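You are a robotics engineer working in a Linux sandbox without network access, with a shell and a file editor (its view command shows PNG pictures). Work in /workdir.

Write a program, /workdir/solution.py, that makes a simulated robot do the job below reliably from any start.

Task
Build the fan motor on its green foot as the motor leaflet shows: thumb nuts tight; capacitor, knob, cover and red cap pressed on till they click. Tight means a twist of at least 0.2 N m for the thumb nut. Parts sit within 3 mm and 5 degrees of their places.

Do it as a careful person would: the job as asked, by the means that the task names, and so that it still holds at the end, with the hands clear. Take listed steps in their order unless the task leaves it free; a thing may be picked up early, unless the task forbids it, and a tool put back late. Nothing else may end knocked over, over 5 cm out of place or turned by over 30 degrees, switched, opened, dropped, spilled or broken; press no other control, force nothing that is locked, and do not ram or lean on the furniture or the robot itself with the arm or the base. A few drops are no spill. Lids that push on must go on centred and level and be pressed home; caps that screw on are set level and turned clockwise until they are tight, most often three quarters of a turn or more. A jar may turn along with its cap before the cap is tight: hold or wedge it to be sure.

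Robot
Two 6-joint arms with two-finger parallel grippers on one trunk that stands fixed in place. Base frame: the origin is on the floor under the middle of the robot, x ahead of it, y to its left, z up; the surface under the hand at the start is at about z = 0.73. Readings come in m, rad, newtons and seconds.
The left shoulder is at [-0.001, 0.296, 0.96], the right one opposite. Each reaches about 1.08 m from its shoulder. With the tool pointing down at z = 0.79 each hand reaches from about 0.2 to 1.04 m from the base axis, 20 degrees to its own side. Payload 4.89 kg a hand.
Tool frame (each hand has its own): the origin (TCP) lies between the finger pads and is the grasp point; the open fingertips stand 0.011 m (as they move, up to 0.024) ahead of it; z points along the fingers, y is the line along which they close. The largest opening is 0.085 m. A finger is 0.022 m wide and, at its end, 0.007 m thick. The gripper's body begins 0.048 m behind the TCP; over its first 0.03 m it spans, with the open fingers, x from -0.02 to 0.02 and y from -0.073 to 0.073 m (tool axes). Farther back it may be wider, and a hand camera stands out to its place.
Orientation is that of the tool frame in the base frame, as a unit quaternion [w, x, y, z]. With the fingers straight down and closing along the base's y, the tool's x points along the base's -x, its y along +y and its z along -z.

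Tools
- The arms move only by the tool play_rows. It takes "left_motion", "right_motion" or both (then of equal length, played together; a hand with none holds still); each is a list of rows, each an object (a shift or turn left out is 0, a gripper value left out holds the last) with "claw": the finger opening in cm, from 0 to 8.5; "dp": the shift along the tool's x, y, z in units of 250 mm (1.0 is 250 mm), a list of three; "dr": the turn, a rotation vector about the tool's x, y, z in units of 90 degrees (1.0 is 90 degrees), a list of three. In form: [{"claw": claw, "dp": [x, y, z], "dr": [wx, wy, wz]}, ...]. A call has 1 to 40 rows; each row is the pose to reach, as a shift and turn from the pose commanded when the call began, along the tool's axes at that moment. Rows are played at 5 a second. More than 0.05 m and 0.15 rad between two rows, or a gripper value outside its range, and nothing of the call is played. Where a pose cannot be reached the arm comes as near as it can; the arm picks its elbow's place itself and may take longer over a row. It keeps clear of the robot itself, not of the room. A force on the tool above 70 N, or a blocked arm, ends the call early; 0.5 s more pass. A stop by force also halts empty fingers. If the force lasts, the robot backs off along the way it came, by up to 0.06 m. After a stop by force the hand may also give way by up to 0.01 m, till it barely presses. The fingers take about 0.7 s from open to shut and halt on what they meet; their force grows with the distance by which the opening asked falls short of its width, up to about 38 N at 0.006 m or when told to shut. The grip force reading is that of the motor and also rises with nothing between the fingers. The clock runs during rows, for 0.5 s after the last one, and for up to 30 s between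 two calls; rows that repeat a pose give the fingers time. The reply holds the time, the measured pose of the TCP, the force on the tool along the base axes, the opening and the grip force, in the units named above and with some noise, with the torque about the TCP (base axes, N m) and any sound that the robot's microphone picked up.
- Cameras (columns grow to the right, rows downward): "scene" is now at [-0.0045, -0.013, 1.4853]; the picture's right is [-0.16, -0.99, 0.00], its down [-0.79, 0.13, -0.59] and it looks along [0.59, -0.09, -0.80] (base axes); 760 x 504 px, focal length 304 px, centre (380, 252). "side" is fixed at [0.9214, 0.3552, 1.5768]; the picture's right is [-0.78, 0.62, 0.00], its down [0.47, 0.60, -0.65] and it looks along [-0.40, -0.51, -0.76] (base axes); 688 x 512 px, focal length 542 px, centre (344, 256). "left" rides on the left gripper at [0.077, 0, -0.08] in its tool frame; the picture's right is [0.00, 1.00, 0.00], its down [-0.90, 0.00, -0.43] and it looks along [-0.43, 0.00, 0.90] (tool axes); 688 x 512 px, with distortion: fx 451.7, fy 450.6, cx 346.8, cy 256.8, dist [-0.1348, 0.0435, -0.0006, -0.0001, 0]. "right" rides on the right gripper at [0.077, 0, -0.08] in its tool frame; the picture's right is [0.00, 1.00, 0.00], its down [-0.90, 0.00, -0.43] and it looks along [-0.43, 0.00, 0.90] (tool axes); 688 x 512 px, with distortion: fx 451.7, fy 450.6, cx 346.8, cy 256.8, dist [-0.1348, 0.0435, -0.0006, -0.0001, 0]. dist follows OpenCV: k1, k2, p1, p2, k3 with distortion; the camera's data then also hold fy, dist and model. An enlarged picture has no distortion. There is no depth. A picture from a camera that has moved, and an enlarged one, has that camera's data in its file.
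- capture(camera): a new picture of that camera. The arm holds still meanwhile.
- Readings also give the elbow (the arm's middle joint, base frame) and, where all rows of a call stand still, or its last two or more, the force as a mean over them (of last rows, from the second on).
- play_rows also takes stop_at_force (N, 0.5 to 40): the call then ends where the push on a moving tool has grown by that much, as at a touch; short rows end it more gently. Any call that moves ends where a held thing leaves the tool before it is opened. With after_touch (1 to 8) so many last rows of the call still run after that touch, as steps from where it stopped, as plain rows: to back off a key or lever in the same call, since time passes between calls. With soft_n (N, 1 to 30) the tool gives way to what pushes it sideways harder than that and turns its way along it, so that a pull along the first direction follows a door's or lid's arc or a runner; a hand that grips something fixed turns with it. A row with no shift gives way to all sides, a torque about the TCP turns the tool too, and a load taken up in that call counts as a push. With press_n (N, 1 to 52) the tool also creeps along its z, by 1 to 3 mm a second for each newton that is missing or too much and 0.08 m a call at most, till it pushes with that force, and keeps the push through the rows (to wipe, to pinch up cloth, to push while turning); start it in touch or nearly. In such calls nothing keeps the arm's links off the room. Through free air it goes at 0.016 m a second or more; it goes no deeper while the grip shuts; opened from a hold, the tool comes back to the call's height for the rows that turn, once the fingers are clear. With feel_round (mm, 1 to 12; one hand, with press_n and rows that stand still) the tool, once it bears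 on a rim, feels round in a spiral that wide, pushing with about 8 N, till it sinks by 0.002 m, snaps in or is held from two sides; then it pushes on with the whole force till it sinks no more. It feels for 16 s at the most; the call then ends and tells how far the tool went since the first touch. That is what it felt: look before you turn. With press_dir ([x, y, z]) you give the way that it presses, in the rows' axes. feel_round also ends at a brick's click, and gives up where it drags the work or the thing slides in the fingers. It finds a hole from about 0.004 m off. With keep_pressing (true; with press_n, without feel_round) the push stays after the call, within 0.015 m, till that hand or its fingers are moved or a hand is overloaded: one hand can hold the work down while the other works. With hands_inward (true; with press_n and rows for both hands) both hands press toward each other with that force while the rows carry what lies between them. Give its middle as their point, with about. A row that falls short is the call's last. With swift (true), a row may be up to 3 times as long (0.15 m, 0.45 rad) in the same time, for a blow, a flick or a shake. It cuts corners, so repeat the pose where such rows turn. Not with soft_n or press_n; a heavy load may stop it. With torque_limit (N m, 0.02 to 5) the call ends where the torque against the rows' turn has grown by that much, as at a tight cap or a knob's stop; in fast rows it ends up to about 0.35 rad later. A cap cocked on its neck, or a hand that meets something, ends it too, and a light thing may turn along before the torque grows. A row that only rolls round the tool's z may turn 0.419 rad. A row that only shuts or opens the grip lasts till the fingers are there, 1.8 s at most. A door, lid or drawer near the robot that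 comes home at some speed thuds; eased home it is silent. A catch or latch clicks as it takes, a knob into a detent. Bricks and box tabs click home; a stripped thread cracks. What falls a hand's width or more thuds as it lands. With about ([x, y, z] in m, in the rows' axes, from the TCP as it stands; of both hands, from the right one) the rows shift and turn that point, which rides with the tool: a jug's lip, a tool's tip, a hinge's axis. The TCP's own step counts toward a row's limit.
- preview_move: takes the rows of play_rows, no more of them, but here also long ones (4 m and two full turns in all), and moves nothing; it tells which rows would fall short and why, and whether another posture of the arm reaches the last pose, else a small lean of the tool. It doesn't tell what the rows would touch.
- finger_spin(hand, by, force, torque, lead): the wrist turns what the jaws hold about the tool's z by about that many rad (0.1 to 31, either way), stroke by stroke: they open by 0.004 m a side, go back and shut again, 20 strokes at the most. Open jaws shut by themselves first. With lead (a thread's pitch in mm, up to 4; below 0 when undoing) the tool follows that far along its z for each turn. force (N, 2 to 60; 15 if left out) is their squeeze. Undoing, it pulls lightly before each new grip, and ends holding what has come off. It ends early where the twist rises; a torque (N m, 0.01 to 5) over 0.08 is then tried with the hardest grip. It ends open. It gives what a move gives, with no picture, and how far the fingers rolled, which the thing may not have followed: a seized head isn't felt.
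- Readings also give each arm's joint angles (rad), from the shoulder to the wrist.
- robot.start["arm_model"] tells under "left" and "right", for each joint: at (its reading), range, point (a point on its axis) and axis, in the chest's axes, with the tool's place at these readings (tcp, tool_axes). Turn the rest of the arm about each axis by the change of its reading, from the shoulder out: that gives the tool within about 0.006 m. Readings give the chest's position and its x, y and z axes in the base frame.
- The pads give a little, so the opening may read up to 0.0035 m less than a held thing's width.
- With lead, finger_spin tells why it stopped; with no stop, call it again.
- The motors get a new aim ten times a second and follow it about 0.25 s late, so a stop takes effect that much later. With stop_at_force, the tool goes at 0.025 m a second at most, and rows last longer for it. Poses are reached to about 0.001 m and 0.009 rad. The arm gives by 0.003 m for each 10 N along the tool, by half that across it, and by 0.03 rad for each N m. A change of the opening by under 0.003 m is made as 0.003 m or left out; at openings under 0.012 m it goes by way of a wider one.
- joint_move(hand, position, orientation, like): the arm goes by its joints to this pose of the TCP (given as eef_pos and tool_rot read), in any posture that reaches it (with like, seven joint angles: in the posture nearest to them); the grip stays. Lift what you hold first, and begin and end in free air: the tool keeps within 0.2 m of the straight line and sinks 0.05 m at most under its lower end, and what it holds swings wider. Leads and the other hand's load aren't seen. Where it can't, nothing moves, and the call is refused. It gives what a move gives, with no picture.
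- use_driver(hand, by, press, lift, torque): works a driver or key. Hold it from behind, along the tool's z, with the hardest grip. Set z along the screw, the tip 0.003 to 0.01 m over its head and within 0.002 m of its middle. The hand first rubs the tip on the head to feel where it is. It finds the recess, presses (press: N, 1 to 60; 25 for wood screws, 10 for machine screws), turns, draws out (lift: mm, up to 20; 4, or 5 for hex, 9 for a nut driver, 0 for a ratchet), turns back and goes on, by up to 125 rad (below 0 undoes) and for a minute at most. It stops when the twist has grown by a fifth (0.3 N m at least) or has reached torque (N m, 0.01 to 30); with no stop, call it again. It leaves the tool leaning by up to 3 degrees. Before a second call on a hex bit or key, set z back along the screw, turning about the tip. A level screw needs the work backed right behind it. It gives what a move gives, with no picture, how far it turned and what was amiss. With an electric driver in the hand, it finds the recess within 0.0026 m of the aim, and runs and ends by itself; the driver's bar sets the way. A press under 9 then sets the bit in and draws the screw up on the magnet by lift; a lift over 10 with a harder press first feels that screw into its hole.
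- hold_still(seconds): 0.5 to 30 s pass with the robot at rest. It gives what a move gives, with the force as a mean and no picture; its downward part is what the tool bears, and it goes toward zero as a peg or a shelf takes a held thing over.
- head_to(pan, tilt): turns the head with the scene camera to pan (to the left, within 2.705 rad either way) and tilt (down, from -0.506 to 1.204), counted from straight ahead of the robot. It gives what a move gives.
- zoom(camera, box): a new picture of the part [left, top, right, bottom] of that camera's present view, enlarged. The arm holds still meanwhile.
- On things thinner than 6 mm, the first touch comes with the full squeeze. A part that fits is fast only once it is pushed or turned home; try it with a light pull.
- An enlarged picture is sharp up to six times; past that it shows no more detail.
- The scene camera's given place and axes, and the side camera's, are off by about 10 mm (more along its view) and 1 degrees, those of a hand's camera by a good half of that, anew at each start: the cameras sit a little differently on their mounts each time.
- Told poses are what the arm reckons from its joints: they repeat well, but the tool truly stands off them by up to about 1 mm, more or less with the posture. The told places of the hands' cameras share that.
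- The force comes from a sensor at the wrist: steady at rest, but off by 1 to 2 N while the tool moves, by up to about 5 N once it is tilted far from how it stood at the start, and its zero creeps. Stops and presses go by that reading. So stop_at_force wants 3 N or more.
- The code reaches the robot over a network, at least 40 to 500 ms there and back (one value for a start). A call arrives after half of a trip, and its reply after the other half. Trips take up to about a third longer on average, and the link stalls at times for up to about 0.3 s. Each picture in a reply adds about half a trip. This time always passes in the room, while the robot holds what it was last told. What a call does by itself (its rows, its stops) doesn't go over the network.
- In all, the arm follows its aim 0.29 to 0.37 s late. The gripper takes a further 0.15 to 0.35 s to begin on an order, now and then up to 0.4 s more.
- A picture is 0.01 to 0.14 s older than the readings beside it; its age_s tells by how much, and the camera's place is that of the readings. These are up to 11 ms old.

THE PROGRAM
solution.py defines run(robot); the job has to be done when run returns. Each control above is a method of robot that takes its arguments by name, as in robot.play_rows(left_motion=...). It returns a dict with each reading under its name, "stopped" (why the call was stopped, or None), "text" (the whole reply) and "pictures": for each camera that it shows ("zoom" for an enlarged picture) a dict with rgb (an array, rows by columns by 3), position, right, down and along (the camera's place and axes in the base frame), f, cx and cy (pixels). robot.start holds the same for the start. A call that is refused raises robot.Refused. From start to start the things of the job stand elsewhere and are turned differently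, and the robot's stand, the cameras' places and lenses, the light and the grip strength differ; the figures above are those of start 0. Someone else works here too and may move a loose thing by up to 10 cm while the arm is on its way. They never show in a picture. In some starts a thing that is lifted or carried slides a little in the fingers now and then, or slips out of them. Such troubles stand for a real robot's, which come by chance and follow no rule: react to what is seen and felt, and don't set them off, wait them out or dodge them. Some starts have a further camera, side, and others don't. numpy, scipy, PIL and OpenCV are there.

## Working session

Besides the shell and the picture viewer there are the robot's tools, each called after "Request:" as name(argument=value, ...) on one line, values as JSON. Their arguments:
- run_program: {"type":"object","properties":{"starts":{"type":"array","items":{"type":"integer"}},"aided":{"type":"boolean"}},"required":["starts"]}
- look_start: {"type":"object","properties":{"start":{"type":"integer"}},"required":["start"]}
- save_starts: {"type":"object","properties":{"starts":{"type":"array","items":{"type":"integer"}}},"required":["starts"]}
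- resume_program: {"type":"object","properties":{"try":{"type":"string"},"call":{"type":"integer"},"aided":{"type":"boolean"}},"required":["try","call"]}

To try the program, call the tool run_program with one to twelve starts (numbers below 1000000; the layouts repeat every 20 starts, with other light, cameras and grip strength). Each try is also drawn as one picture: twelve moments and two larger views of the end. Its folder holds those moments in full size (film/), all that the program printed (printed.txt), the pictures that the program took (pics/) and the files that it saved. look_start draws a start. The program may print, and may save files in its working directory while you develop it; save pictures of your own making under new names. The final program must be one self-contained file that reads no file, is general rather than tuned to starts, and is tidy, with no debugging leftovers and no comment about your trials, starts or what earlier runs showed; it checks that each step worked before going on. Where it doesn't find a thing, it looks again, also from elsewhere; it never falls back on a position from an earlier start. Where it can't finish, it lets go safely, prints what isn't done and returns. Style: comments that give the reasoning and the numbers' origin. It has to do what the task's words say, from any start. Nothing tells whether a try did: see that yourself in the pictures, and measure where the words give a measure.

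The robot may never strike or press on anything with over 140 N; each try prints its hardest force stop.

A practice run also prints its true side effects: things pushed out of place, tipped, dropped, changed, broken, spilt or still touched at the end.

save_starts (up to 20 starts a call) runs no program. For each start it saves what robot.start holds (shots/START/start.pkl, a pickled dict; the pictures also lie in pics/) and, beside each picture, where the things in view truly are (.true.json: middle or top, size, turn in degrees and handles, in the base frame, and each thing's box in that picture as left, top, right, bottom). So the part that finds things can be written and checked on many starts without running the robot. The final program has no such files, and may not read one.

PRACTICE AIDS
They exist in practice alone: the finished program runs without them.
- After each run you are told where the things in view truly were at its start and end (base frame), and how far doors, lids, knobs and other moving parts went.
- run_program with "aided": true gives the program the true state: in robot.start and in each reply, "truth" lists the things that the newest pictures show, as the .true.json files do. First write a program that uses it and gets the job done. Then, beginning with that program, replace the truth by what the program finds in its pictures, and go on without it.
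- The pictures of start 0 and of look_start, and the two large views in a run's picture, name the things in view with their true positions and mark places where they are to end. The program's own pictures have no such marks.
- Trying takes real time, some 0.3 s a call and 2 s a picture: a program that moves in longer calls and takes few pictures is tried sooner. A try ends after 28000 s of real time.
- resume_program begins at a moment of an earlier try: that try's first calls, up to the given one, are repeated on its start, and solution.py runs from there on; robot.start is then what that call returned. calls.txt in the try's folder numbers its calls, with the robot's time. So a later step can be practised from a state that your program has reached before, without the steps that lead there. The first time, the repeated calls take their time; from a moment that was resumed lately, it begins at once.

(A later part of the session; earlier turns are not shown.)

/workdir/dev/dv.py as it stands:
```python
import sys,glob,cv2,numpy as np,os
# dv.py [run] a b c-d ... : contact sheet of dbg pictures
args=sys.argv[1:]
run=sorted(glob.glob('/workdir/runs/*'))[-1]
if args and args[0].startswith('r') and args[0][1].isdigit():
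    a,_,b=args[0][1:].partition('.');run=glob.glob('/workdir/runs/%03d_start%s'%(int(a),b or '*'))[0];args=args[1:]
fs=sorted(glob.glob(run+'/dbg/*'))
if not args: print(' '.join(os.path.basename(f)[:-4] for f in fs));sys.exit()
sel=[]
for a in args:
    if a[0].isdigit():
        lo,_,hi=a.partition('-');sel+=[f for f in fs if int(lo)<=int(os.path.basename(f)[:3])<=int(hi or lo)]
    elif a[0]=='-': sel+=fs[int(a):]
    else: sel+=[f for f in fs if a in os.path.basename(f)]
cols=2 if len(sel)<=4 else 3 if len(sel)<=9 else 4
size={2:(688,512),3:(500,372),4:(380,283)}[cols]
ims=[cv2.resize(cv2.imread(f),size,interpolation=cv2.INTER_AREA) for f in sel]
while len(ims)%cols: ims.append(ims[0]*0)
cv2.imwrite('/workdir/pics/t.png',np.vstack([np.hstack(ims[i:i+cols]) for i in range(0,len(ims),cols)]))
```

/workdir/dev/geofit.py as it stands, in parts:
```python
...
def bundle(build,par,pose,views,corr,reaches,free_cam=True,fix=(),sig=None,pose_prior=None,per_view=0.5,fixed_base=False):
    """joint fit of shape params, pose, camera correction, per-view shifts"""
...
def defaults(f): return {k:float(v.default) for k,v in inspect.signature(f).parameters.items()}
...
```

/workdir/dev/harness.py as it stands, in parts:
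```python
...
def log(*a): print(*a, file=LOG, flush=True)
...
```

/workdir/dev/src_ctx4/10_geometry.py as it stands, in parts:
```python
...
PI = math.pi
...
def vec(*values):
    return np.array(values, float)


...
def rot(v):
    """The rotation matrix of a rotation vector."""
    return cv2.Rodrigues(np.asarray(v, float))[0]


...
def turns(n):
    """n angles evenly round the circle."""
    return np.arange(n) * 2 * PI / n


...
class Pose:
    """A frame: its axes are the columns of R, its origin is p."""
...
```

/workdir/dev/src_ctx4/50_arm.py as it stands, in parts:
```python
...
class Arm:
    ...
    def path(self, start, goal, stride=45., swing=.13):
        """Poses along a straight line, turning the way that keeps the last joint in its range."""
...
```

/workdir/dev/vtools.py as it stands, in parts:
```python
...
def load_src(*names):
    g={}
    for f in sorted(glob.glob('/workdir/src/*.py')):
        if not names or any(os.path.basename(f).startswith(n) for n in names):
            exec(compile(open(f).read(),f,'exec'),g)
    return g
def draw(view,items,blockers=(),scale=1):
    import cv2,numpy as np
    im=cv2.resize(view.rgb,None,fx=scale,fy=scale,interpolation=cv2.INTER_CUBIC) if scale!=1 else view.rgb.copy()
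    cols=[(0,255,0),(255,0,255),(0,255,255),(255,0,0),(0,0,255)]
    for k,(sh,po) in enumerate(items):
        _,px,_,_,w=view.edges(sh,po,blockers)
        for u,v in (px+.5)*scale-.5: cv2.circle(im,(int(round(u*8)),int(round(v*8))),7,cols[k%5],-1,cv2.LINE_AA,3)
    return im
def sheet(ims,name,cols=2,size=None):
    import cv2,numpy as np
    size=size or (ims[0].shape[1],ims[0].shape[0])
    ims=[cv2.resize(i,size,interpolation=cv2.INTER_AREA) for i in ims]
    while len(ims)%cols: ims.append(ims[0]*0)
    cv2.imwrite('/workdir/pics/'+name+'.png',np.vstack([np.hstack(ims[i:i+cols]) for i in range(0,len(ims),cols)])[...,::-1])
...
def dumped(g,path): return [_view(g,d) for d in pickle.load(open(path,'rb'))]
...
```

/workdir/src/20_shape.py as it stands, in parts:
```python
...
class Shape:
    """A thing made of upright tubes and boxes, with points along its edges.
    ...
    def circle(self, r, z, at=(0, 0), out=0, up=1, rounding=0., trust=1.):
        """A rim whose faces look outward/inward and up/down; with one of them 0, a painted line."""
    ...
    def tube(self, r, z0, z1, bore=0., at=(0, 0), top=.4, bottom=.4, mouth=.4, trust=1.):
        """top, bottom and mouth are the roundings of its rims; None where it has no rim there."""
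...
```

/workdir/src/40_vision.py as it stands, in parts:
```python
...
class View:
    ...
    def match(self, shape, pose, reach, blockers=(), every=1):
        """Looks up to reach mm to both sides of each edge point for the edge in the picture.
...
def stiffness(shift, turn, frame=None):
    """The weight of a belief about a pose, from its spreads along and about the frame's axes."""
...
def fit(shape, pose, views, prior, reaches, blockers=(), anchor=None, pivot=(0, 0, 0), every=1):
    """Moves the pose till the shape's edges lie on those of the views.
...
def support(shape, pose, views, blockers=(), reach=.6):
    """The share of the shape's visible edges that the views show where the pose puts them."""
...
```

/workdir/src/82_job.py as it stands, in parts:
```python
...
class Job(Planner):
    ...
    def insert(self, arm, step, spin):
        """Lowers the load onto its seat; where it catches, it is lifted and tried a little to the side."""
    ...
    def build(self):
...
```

View /workdir/pics/t.png

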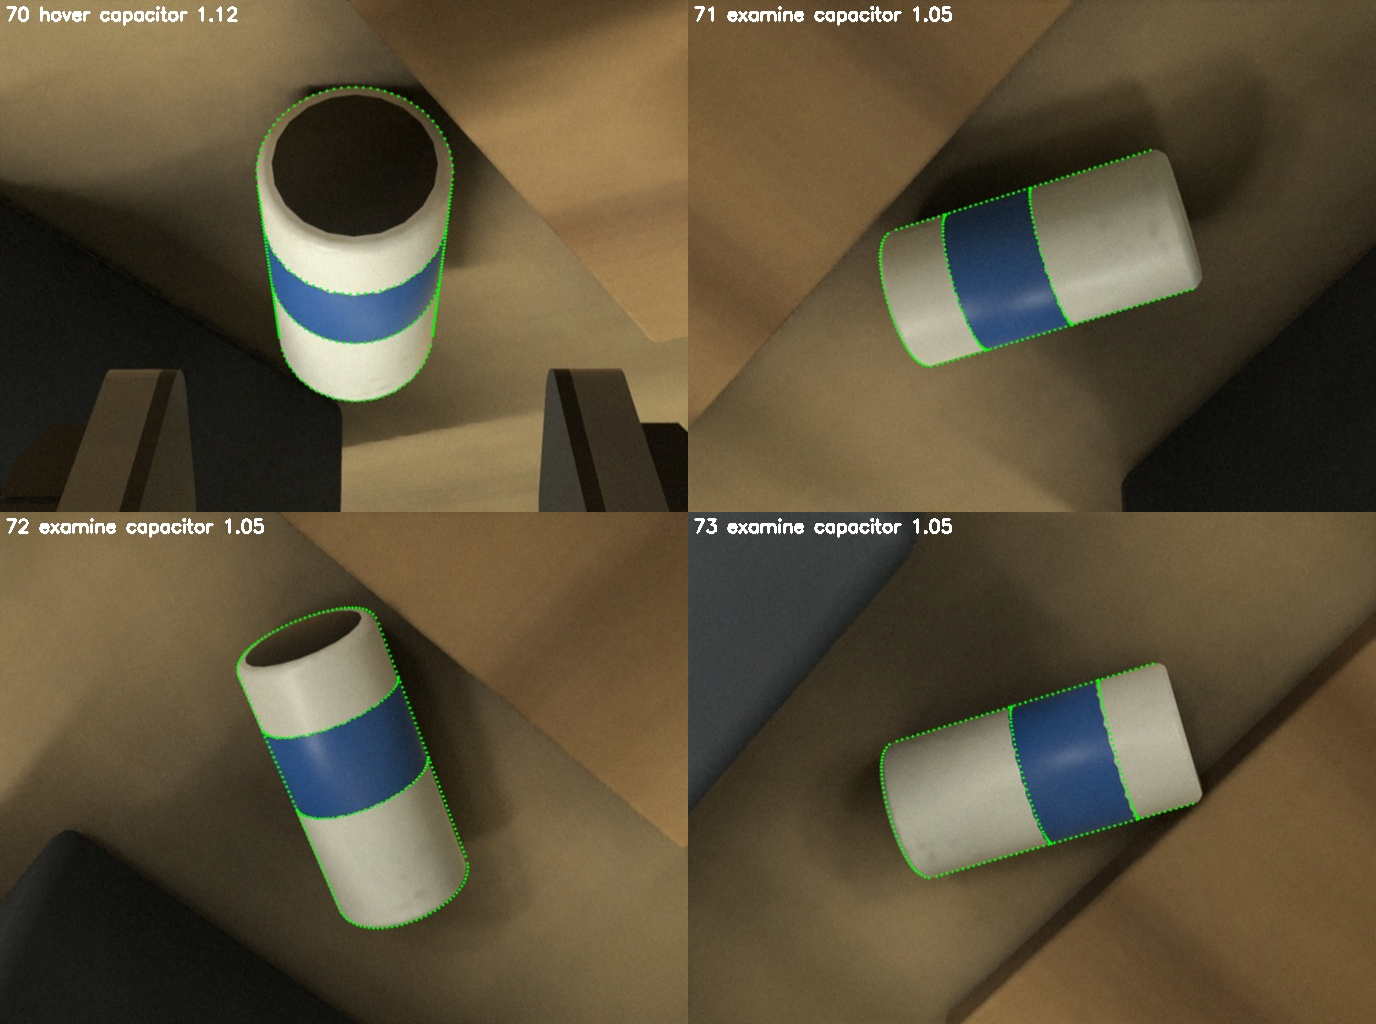

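```bash
cd /workdir; W=200 dev/lg 20.7 | grep -A2 'suspect knob' | grep -v '^--' | head -24; W=120 dev/lg 20.7 'SETBACK the sleeve' 12;  W=120 dev/lg 20.9 | grep -A4 'SETBACK.*fingers';  W=120 dev/lg 20.13 | grep -A4 'SETBACK.*not in the fingers'; ls runs/020_start1/dbg | tr '\n' ' '
```

```text
suspect knob 0.51 [ 721.99 -156.1   755.33] 108
dump 3 round
examine knob 4 [(0.3, '[ 723.08 -154.8   746.23]', 101), (0.24, '[ 731.87 -159.66  769.84]', 75), (0.24, '[ 718.35 -167.57  769.8 ]', 101), (0.21, '[ 724.69 -139.06  738.87]', 92)]
suspect knob 0.49 [ 358.77 -389.96  742.58] 146
dump 4 round
examine knob 4 [(0.57, '[ 358.58 -390.36  741.75]', 157), (0.57, '[ 358.57 -390.3   739.32]', 24), (0.52, '[ 357.11 -389.86  739.94]', 0), (0.26, '[ 372.73 -391.19  740.43]', 86)]
suspect knob 0.47 [430.34 179.78 755.21] 114
dump 5 round
examine knob 4 [(0.35, '[429.33 187.62 756.42]', 79), (0.28, '[429.49 175.47 774.45]', 88), (0.25, '[438.37 189.02 737.69]', 0), (0.24, '[417.51 197.49 768.42]', 109)]
suspect knob 0.43 [433.92 196.89 754.6 ] 120
dump 6 round
examine knob 4 [(0.39, '[430.79 186.03 758.24]', 70), (0.23, '[446.87 211.31 768.32]', 105), (0.3, '[448.93 210.46 756.4 ]', 2), (0.24, '[443.09 208.57 748.17]', 0)]
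suspect knob 0.43 [ 711.45 -149.43  737.13] 103
dump 7 round
examine knob 4 [(0.26, '[ 723.25 -154.05  744.74]', 82), (0.17, '[ 726.04 -155.11  744.91]', 0), (0.22, '[ 723.36 -142.67  741.68]', 87), (0.15, '[ 709.55 -142.27  741.12]', 92)]
suspect knob 0.41 [377.63  72.04 746.3 ] 94
dump 8 round
examine knob 4 [(0.35, '[384.53  59.72 747.57]', 70), (0.36, '[378.18  69.14 746.74]', 104), (0.28, '[372.09  72.58 747.24]', 9), (0.25, '[363.72  74.6  749.2 ]', 0)]
suspect knob 0.55 [ 359.1  -389.79  743.47] 140
dump 15 round
examine knob 4 [(0.61, '[ 358.78 -390.05  740.23]', 25), (0.57, '[ 358.63 -390.52  741.47]', 154), (0.25, '[ 346.   -386.85  744.43]', 92), (0.23, '[ 372.23 -375.49  773.59]', 90)]
suspect knob 0.39 [ 721.36 -324.49  750.66] 79
dump 16 round
examine knob 4 [(0.3, '[ 720.4  -310.97  750.66]', 92), (0.25, '[ 708.31 -311.66  747.48]', 71), (0.18, '[ 716.64 -330.38  738.51]', 101), (0.16, '[ 719.03 -310.72  748.39]', 0)]
SETBACK the sleeve is not in the fingers
dump 11 round
examine sleeve 4 [(0.25, '[ 627.61 -292.27  772.22]', 76), (0.23, '[ 627.45 -303.99  772.3 ]', 74), (0.15, '[ 648.25 -28
dump 12 round
suspect sleeve 1.03 [ 667.72 -379.23  735.24] 0
dump 13 round
examine sleeve 4 [(1.18, '[ 667.73 -379.29  735.25]', 0), (1.17, '[ 667.73 -379.29  735.24]', 0), (0.26, '[ 676.9  -390.
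PLAN build sleeve right lean -0 tip 5.5 crowd 0.00 0.28
    take [ 667.73 -379.29  760.03] lean [-0.  0.] yaw -12.3 
    put [510.51  -9.65 834.21] lean [-0. -0.] yaw 29.9
hover: merit 1.14 colour 0.99 moved [-0.05 -0.21 -0.01] [ 667.68 -379.49  729.99] lean [-0.  0.] yaw 32.7
at grasp: err [ 0.11 -0.33  0.54]
SETBACK the bearing is not in the fingers
dump 3 round
examine bearing 4 [(1.14, '[ 427.07 -275.06  735.35]', 0), (1.14, '[ 427.07 -275.06  735.35]', 0), (0.21, '[ 443.54 -275
PLAN build bearing right lean -0 tip 5.5 crowd 0.00 1.55
    take [ 774.67 -337.17  759.22] lean [-0.  0.] yaw 0.0 
--
SETBACK the stator is not in the fingers
dump 4 round
examine stator 4 [(0.96, '[452.91 198.2  750.75]', 0), (0.37, '[455.04 200.58 758.83]', 0)]
PLAN build stator left lean -0 tip 20.0 crowd 0.00 0.00
    take [452.91 198.2  762.57] lean [-0.  0.] yaw 14.2 
SETBACK the bearing is not in the fingers
dump 4 round
examine bearing 4 [(1.07, '[ 916.93 -245.48  735.97]', 0), (1.05, '[ 916.93 -245.5   735.99]', 0), (0.19, '[ 903.23 -258
PLAN build bearing right lean -0 tip 2.5 crowd 0.00 0.05
    take [ 916.93 -245.48  756.22] lean [-0.  0.] yaw 56.5 
001_examine_thumb_nut_0.41.jpg 002_examine_thumb_nut_0.41.jpg 003_examine_thumb_nut_0.41.jpg 004_examine_thumb_nut_0.41.jpg 005_examine_thumb_nut_0.43.jpg 006_examine_thumb_nut_0.43.jpg 007_examine_thumb_nut_0.43.jpg 008_examine_thumb_nut_0.43.jpg 009_examine_thumb_nut_0.29.jpg 010_examine_thumb_nut_0.29.jpg 011_examine_thumb_nut_0.29.jpg 012_examine_thumb_nut_0.29.jpg 013_examine_thumb_nut_0.44.jpg 014_examine_thumb_nut_0.44.jpg 015_examine_thumb_nut_0.44.jpg 016_examine_thumb_nut_0.44.jpg 017_examine_thumb_nut_0.27.jpg 018_examine_thumb_nut_0.27.jpg 019_examine_thumb_nut_0.27.jpg 020_examine_thumb_nut_0.27.jpg 021_examine_thumb_nut_0.30.jpg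 022_examine_thumb_nut_0.30.jpg 023_examine_thumb_nut_0.30.jpg 024_examine_thumb_nut_0.30.jpg 
```

```bash
cd /workdir; ls runs/020_start7/dbg | sed -n 5,8p; python dev/dv.py r20.1 13-16; cp pics/t.png pics/a.png; python dev/dv.py r20.7 5-8; python - <<'P'
import cv2,numpy as np
a=cv2.imread('/workdir/pics/a.png');b=cv2.imread('/workdir/pics/t.png')
cv2.imwrite('/workdir/pics/t.png',cv2.resize(np.hstack([a,b]),None,fx=.62,fy=.62,interpolation=cv2.INTER_AREA))
P
```

```text
005_examine_knob_0.30.jpg
006_examine_knob_0.30.jpg
007_examine_knob_0.30.jpg
008_examine_knob_0.30.jpg
```

View /workdir/pics/t.png

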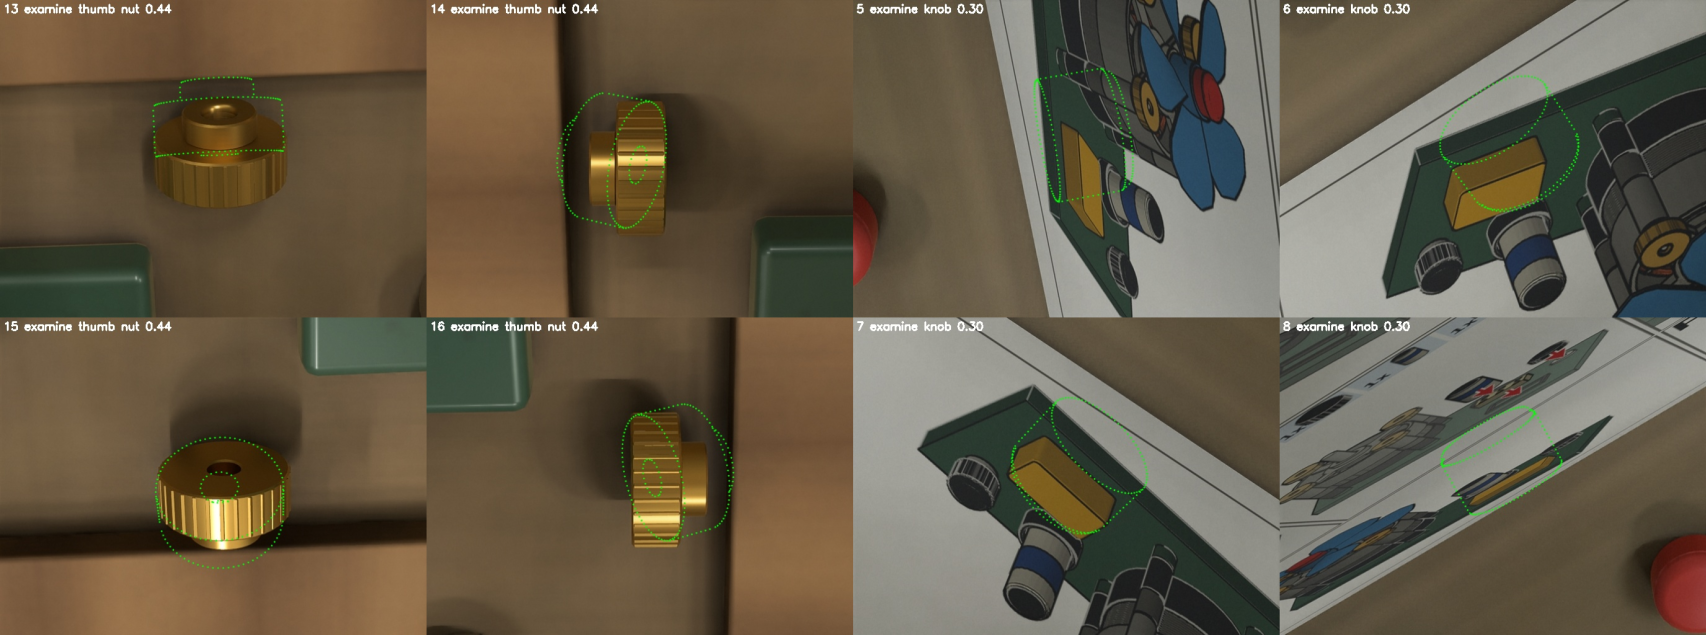

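```bash
cd /workdir; python dev/dv.py r20.7 9-12; cat dev/geofit.py
```

```text
from vtools import *
globals().update(load_src('10','20','40'))
np.set_printoptions(precision=2,suppress=True,linewidth=170)
D=pickle.load(open('/workdir/dev/geo0.pkl','rb'))
def told(p):
    R=np.column_stack([p['right'],p['down'],p['along']]);u,_,vt=np.linalg.svd(R)
    return Pose(p['position']*1000,u@vt)
def mkview(p,corr=None):
    v=View(p['rgb'],told(p)@(corr or Pose()),p['f'],(p['cx']-.5,p['cy']-.5));v.told=told(p);return v
def bundle(build,par,pose,views,corr,reaches,free_cam=True,fix=(),sig=None,pose_prior=None,per_view=0.5,fixed_base=False):
    """joint fit of shape params, pose, camera correction, per-view shifts"""
    names=[k for k in par if k not in fix];par=dict(par);par0=dict(par);nv=len(views);off=np.zeros((nv,3));pose0=pose
    for reach in reaches:
        sh=build(**par);alts=[build(**{**par,k:par[k]+1e-4}) for k in names]
        Js=[];ms=[];ws=[]
        for i,v in enumerate(views):
            v.camera=(v.told@corr).shifted(off[i])
            m=v.match(sh,pose,reach)
            if m is None: continue
            P,dirs,miss,w,q=m
            eye=pose.inv()(v.camera.p);A=sh.outline(eye)[0];Aw=pose(A)
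            from scipy.spatial import cKDTree
            idx=cKDTree(Aw).query(P)[1]
            Jp=[]
            for a in alts:
                B=a.outline(eye)[0]
                if B.shape!=A.shape: B=B[cKDTree(B).query(A)[1]];B=np.where(np.linalg.norm(B-A,axis=1,keepdims=True)>1e-2,A,B)
                Jp.append(np.sum(((B-A)[idx]@pose.R.T)*dirs,1)/1e-4)
            Jo=np.hstack([dirs,np.cross(P-pose.p,dirs)])
            Jc=-np.hstack([dirs@v.camera.R,np.cross(P-v.camera.p,dirs)@v.camera.R])
            Jv=np.zeros((len(P),3*nv));Jv[:,3*i:3*i+3]=-dirs
            Js.append(np.hstack([Jo,Jc,Jv,np.array(Jp).T.reshape(len(P),-1)]));ms.append(miss);ws.append(w*q)
        J=np.vstack(Js);miss=np.concatenate(ms);w=np.concatenate(ws)
        s=np.r_[pose_prior if pose_prior is not None else [30,30,30,.3,.3,.3],[6]*3+[.02]*3 if free_cam else [1e-5]*6,[per_view]*3*nv,[1.5]*len(names)]
        pull=np.r_[pose0.p-pose.p,rotvec(pose0.R@pose.R.T),(-corr.p if free_cam else [0]*3),(-rotvec(corr.R) if free_cam else [0]*3),-off.ravel(),[(par0[k]-par[k])*.3 for k in names]]
        st=robust_solve(J,miss,w,min(reach,1e9),np.diag(1/s**2),pull)
        pose=pose.turned(st[3:6],pose.p).shifted(st[:3]);corr=corr@Pose(st[6:9],rot(st[9:12]));off+=st[12:12+3*nv].reshape(-1,3)
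        for k,d in zip(names,st[12+3*nv:]): par[k]+=d
    for i,v in enumerate(views): v.camera=(v.told@corr).shifted(off[i])
    r=miss-J@st
    print('rms %.3f'%np.sqrt(np.sum(w*r*r)/w.sum()),'support %.2f'%support(build(**par),pose,views),'pose',pose.p,np.degrees(rotvec(pose.R)),'maxoff %.2f'%abs(off).max())
    print('  ',', '.join(f'{k}={par[k]:.2f}' for k in par))
    return par,pose,corr,off
def foot(L=200,W=110,cy=-45,H=12,s=33.23,sr=3,sh=112,br=7,bh=20,rx=28,ry=-75,rr=16,ri=12.5,rh=24,px=28,py=-123,pr=9,ph=18,kr=3,kh=31,fx=-26,fy=-99,fl=43,fw=25,ft=3,fh=19):
    S=Shape(2.).box(W,L,0,H,(0,cy),rounding=1.)
    for a,b in itertools.product((-1,1),repeat=2):
        S.tube(br,H,bh,at=(a*s,b*s),bottom=0).tube(sr,bh,sh,at=(a*s,b*s),top=1.2,bottom=None)
    S.tube(rr,H,rh,ri,(rx,ry),bottom=0,mouth=.8).tube(pr,H,ph,at=(px,py),bottom=0).tube(kr,ph,kh,at=(px,py),top=1.,bottom=0)
    for a in(-1,1):
        S.box(ft,fl-2*ft,H,fh,(fx+a*(fw-ft)/2,fy),along=(1,)).box(fw,ft,H,fh,(fx,fy+a*(fl-ft)/2))
    return S
import inspect
def defaults(f): return {k:float(v.default) for k,v in inspect.signature(f).parameters.items()}
if __name__=='__main__':
    V=[mkview(p) for p in D['foot']]
    pose=upright((565,-48,730),-.0)
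    sheet([draw(v,[(foot(),pose)]) for v in V[:2]],'t')
```

View /workdir/pics/t.png

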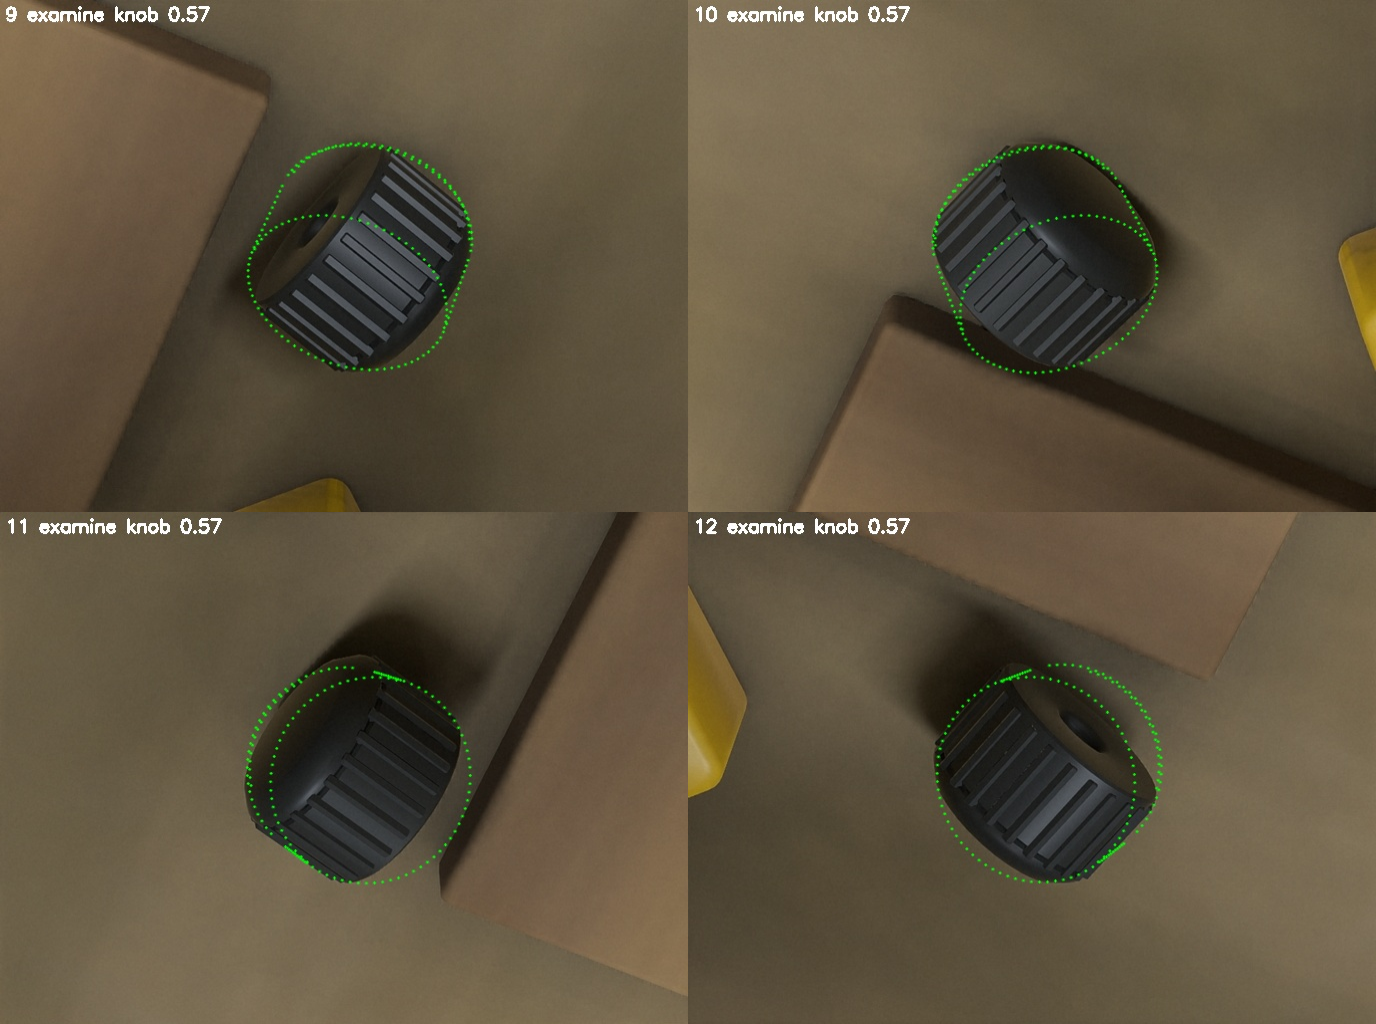

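```bash
cd /workdir; cat > dev/t19.py <<'P'
import sys;sys.path.insert(0,'dev')
from geofit import *
G=load_src('1','2','3','4','5','6')
def V(p):
    vs=dumped(G,p)
    for v in vs: v.told=v.camera
    return vs
def nut(R=12.26,z0=5.,H=14,r=7,b=3.52,br=1.):
    return Shape(1.).tube(R,z0,H,b).tube(r,0,z0,b,top=None,bottom=.9)
def knob(R=12.2,r=11.8,z0=1.5,z1=12.5,H=15,b=3.3):
    return Shape(1.).tube(R,z0,z1,top=.2,bottom=.2).tube(r,0,H,top=1.8,bottom=.3).circle(b,0,out=-1,up=-1,rounding=.4)
ims=[]
for build,path,at,h in((nut,'runs/020_start1/views/5_round.pkl',(340,-80,742.3),7),(knob,'runs/020_start7/views/4_round.pkl',(358.6,-390.3,742.2),7.5)):
    vs=V(path);sh=build();res=[]
    for a in turns(16):
        R=rot(Z*a)@rot(Y*PI/2);P=Pose(vec(*at)-R@(Z*h),R)
        P=fit(sh,P,vs,stiffness(4.,.25),(4,3,2,1.5,1,.7),pivot=Z*h,every=2);res.append((support(sh,P,vs),P))
    res.sort(key=first,reverse=True);print([round(float(m),2) for m,_ in res]);P=res[0][1]
    par,P,_,_=bundle(build,defaults(build),P,vs,Pose(),(1.5,1,1,.7,.5,.5,.4),free_cam=False,per_view=.3,pose_prior=[3,3,3,.1,.1,.1])
    print(P(Z*h),math.degrees(P.tilt))
    ims+=[draw(v,[(build(**par),P)])[100:412,170:520] for v in vs]
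sheet(ims,'t',4)
P
python dev/t19.py
```

```text
[0.6, 0.6, 0.6, 0.28, 0.25, 0.24, 0.17, 0.16, 0.15, 0.14, 0.14, 0.14, 0.14, 0.13, 0.12, 0.1]
rms 0.137 support 0.73 pose [339.95 -86.87 743.89] [-68.41  69.23  68.77] maxoff 0.51
   R=12.64, z0=5.16, H=13.87, r=7.08, b=3.00, br=1.00
[340.05 -79.87 743.95] 89.54891998928228
[0.46, 0.45, 0.42, 0.39, 0.34, 0.33, 0.28, 0.28, 0.27, 0.27, 0.23, 0.21, 0.2, 0.19, 0.13, 0.13]
rms 0.127 support 0.65 pose [ 364.93 -391.87  741.28] [-113.51   15.47  121.98] maxoff 0.25
   R=12.48, r=11.73, z0=0.32, z1=12.97, H=15.86, b=4.11
[ 357.75 -389.75  741.83] 85.75051318513333
```

View /workdir/pics/t.png

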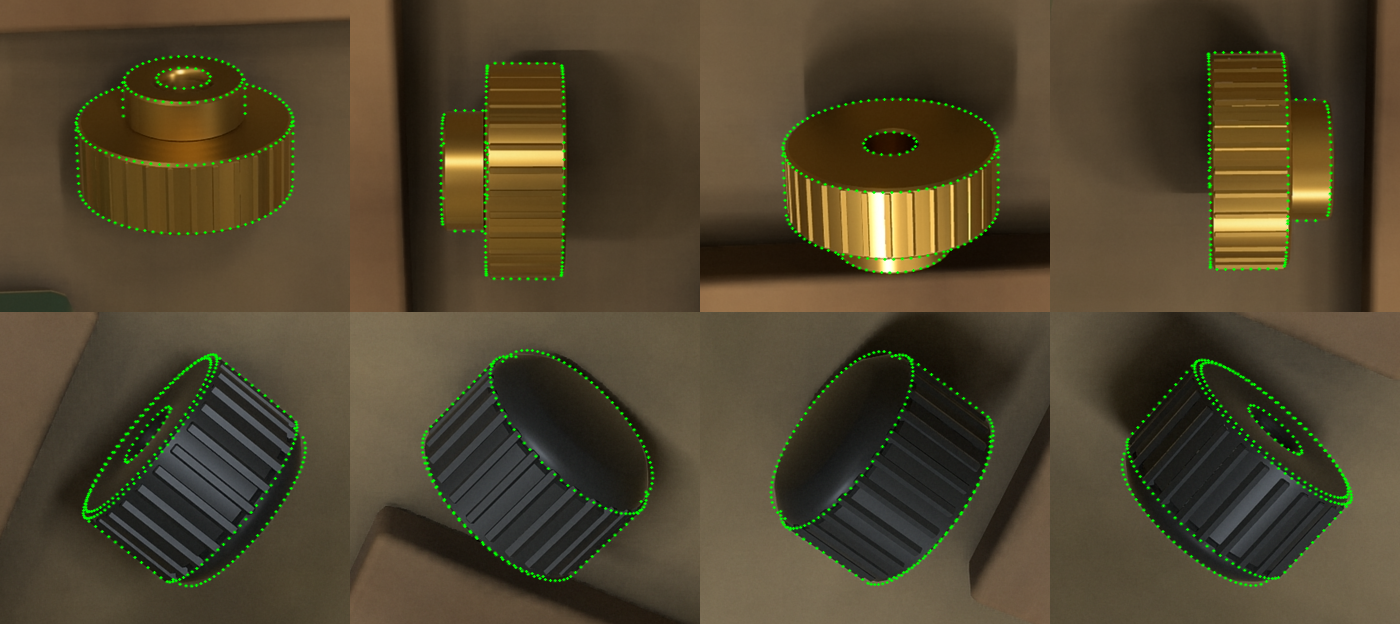

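```bash
cd /workdir; cat > dev/stats.py <<'P'
import re,glob,sys,collections,numpy as np
D=collections.defaultdict(lambda:collections.defaultdict(list))
for f in [f for r in sys.argv[1:] for f in sorted(glob.glob('/workdir/runs/%03d_*/log.txt'%int(r)))]:
    k=None
    for l in open(f):
        m=re.match(r'PLAN (\w+) (.*) (left|right)',l)
        if m: k=m[2];d=D[k];tries=0
        for tag,pat in(('hover',r'hover: merit ([\d.]+)'),('hand',r'in hand: merit ([\d.]+)'),('foot',r'foot: support ([\d.]+)'),('mate',r'(?:mate|stud): support ([\d.]+)'),('after',r'after: merit ([\d.]+)')):
            m=re.match(pat,l)
            if m and k: d[tag].append(float(m[1]))
        m=re.match(r'down (\S+) (\S+): height (\S+)',l)
        if m:
            if m[1]=='0' and m[2]=='0': d['retry'].append(0);d['height'].append(0)
            else: d['retry'][-1]+=1
            d['height'][-1]=float(m[3])
        m=re.match(r'after: .*seat \[ *(\S+) +(\S+) +(\S+) *\] tilt (\S+)',l)
        if m: d['xy'].append(np.hypot(float(m[1]),float(m[2])));d['dz'].append(float(m[3]));d['tilt'].append(float(m[4]))
for k,d in D.items():
    r=lambda t:(f'{min(d[t]):.2f}/{np.median(d[t]):.2f}' if d[t] else '-')
    mm=lambda t:(f'{min(d[t]):.1f}..{max(d[t]):.1f}' if d[t] else '-')
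    print(f'{k[:9]:9} n={len(d["after"]):2} hov {r("hover")} hand {r("hand")} foot {r("foot")} mate {r("mate")} aft {r("after")} h {mm("height")} xy {mm("xy")} dz {mm("dz")} tilt {mm("tilt")} retry {[x for x in d["retry"] if x]}')
P
python dev/stats.py 20; grep -h 'foot: support' runs/020_start{2,9,12}/log.txt | sed 's/.*now //; s/lean.*yaw//' | awk '{printf "%s | ", $0} NR%6==0{print ""}' | cut -c1-220; grep -h 'tighten' runs/020_*/log.txt | awk '{printf "%s ",$2}'
```

```text
black end n= 7 hov 1.02/1.06 hand 1.12/1.19 foot 0.55/0.61 mate - aft 0.94/1.02 h -0.0..0.7 xy 0.2..0.6 dz -0.1..0.1 tilt 0.3..0.5 retry []
bearing   n=13 hov 1.02/1.13 hand 1.00/1.15 foot 0.49/0.54 mate 0.55/0.64 aft 1.09/1.16 h -0.7..0.1 xy 0.0..1.6 dz -0.6..0.2 tilt 0.1..0.4 retry []
stator    n= 6 hov 0.97/1.14 hand 1.02/1.13 foot 0.50/0.53 mate - aft 1.01/1.12 h 0.1..0.9 xy 0.2..0.7 dz -0.2..0.4 tilt 0.1..0.2 retry []
silver en n= 6 hov 0.97/1.04 hand 0.95/0.97 foot 0.42/0.50 mate 0.49/0.54 aft 0.99/1.00 h -0.1..1.1 xy 0.3..0.5 dz -0.3..0.9 tilt 0.0..0.2 retry [2]
rotor     n= 6 hov 0.72/1.04 hand 0.62/1.08 foot 0.46/0.52 mate 0.45/0.59 aft 1.08/1.17 h -0.1..23.6 xy 0.2..1.2 dz -0.4..0.3 tilt 0.0..0.7 retry [1, 8]
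sleeve    n= 6 hov 0.98/1.10 hand 0.97/1.06 foot 0.46/0.51 mate 0.72/0.73 aft 0.60/0.91 h -2.2..-0.0 xy 0.6..1.6 dz -0.1..0.3 tilt 0.1..0.3 retry []
thumb nut n=23 hov 0.79/1.10 hand 0.90/1.15 foot 0.49/0.59 mate 0.54/0.67 aft 0.98/1.17 h 4.9..6.4 xy 0.2..2.5 dz -0.1..0.5 tilt 0.0..0.3 retry []
knob      n= 4 hov 0.88/0.97 hand 0.96/0.97 foot 0.46/0.48 mate - aft 0.92/0.93 h 1.2..11.0 xy 0.1..0.7 dz -0.2..0.2 tilt 0.3..0.5 retry []
capacitor n= 3 hov 1.02/1.10 hand 0.98/1.05 foot 0.53/0.56 mate - aft 1.07/1.09 h 5.8..9.9 xy 0.2..0.4 dz -0.4..0.5 tilt 0.2..0.4 retry []
terminal  n= 2 hov 0.00/1.19 hand 1.06/1.11 foot 0.49/0.56 mate - aft 1.22/1.23 h -0.1..0.2 xy 0.1..0.7 dz 0.1..0.1 tilt 0.0..0.2 retry []
cover     n= 2 hov 1.07/1.08 hand 0.97/1.04 foot 0.60/0.60 mate - aft 1.17/1.17 h 2.5..5.8 xy 0.5..0.7 dz 0.1..0.3 tilt 0.3..0.4 retry []
collar    n= 2 hov 1.14/1.15 hand 0.98/0.99 foot 0.55/0.56 mate 0.55/0.58 aft 1.15/1.16 h -0.2..-0.1 xy 0.8..0.8 dz -0.1..0.1 tilt 0.3..0.3 retry []
fan       n= 2 hov 1.01/1.02 hand 0.93/0.94 foot 0.40/0.42 mate 0.24/0.29 aft 0.92/0.93 h -0.2..-0.2 xy 1.1..1.3 dz -0.4..-0.2 tilt 0.1..0.1 retry []
red cap   n= 2 hov 1.16/1.19 hand 1.07/1.09 foot 0.32/0.35 mate 0.50/0.52 aft 1.13/1.17 h 1.5..1.8 xy 0.4..0.7 dz -0.1..0.2 tilt 0.1..0.1 retry []
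[610.9   39.92 730.03]  -0.2 | [610.67  39.95 730.6 ]  -0.1 | [610.61  39.9  730.44]  -0.2 | [610.65  40.04 730.32]  -0.2 | [610.81  40.01 730.55]  -0.3 | [610.95  39.85 730.16]  -0.4 | 
[611.14  39.32 729.29]  0.1 | [610.61  40.27 730.3 ]  -0.4 | [610.7   40.38 730.44]  -0.2 | [610.77  40.16 730.42]  -0.3 | [610.94  40.08 730.44]  -0.4 | [610.82  40.47 730.7 ]  -0.3 | 
[609.94  39.79 730.96]  -0.4 | [610.01  40.77 730.62]  0.0 | [609.95  40.95 730.  ]  0.1 | [610.58  40.15 730.18]  -0.1 | [610.94  40.1  730.28]  -0.3 | [611.79  39.39 729.76]  -0.7 | 
[610.45 -10.69 729.61]  0.1 | [610.3  -10.16 730.35]  -0.0 | [609.7  -10.22 730.57]  0.0 | [610.38 -10.29 730.02]  0.0 | [609.93 -10.5  730.51]  -0.1 | [610.19 -10.16 730.4 ]  -0.0 | 
[610.34 -10.39 729.97]  -0.1 | [610.58 -10.52 729.73]  -0.3 | [610.48  -9.95 730.17]  -0.3 | [610.44 -10.21 730.54]  -0.3 | [610.56 -10.3  729.93]  -0.3 | [609.76  -9.75 730.17]  0.4 | 
[610.38 -12.3  730.58]  -0.1 | [509.99 -60.71 730.25]  -0.1 | [509.95 -59.83 730.43]  0.1 | [509.5  -60.54 729.94]  0.3 | [509.45 -60.58 730.2 ]  0.2 | [510.37 -60.21 730.32]  -0.1 | 
[510.32 -60.4  730.35]  -0.1 | [509.91 -60.1  730.31]  -0.1 | [509.45 -59.4  730.45]  -0.1 | [509.39 -60.61 730.66]  0.3 | [510.26 -60.53 730.28]  0.1 | [509.02 -60.36 730.45]  0.2 | 
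[509.79 -59.54 729.51]  0.1 | [509.53 -60.31 730.31]  0.5 | [509.95 -60.06 729.76]  0.2 | [510.33 -60.12 729.63]  0.1 | [509.87 -59.99 730.48]  0.2 | [509.77 -59.91 730.53]  0.1 | 
[509.35 -60.54 730.48]  0.0 | 
0.310 0.160 0.300 0.340 0.070 0.320 0.290 0.340 0.180 0.330 0.180 0.310 0.270 0.260 0.140 0.190 0.200 0.100 0.210 0.070 0.180 0.110 0.140 0.190 -0.010 0.150 0.240 0.170 0.140 0.190 0.010 0.220 0.020 0.160 0.050 0.140 0.200 0.110 0.250 0.140 0.190 0.060 0.230 0.080 0.150 0.150 0.040 0.140 0.090 0.000 0.130 0.120 0.070 0.180 0.060 0.120 0.190 0.060 0.240 0.200 0.040 0.110 0.180 0.030 0.250 0.130 0.180 0.010 0.160 0.130 0.160 0.070 0.110 0.180 0.030 0.140 0.240 0.200 0.320 0.210 0.330 0.190 0.160 0.090 0.110 0.250 0.140 0.290 0.190 0.220 0.220 0.110 0.200 0.060 0.200 0.180 0.100 0.260 0.130 0.110 0.200 0.020 0.120 0.250 0.120 0.210 0.090 0.170 0.060 0.100 0.240 0.100 0.190 0.330 0.200 0.310 0.350 0.310 
```

```bash
cd /workdir; ls; wc -l src/*; cat dev/mk.sh; cat dev/opt.json
```

```text
__pycache__
dev
pics
runs
shots
solution.py
src
start0
   117 src/10_geometry.py
   170 src/20_shape.py
   178 src/30_parts.py
   185 src/40_vision.py
   202 src/50_arm.py
   242 src/55_relief.py
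   181 src/60_bench.py
    90 src/70_hands.py
   151 src/74_finder.py
   180 src/78_planner.py
   332 src/82_job.py
  2028 total
#!/bin/bash
# usage: mk.sh [final]   -> solution.py ; lines ending in "# DEV" and the harness are left out of the final build
cd /workdir; python - "$@" <<'P'
import sys,glob
final='final' in sys.argv
parts=[open(f).read().strip('\n') for f in sorted(glob.glob('src/*.py'))]
if final: parts=['\n'.join(l for l in p.split('\n') if not l.endswith('# DEV')) for p in parts]
else: parts.append(open('dev/harness.py').read())
open('solution.py','w').write('\n\n\n'.join(parts)+'\n')
P
python -m py_compile solution.py
{}
```

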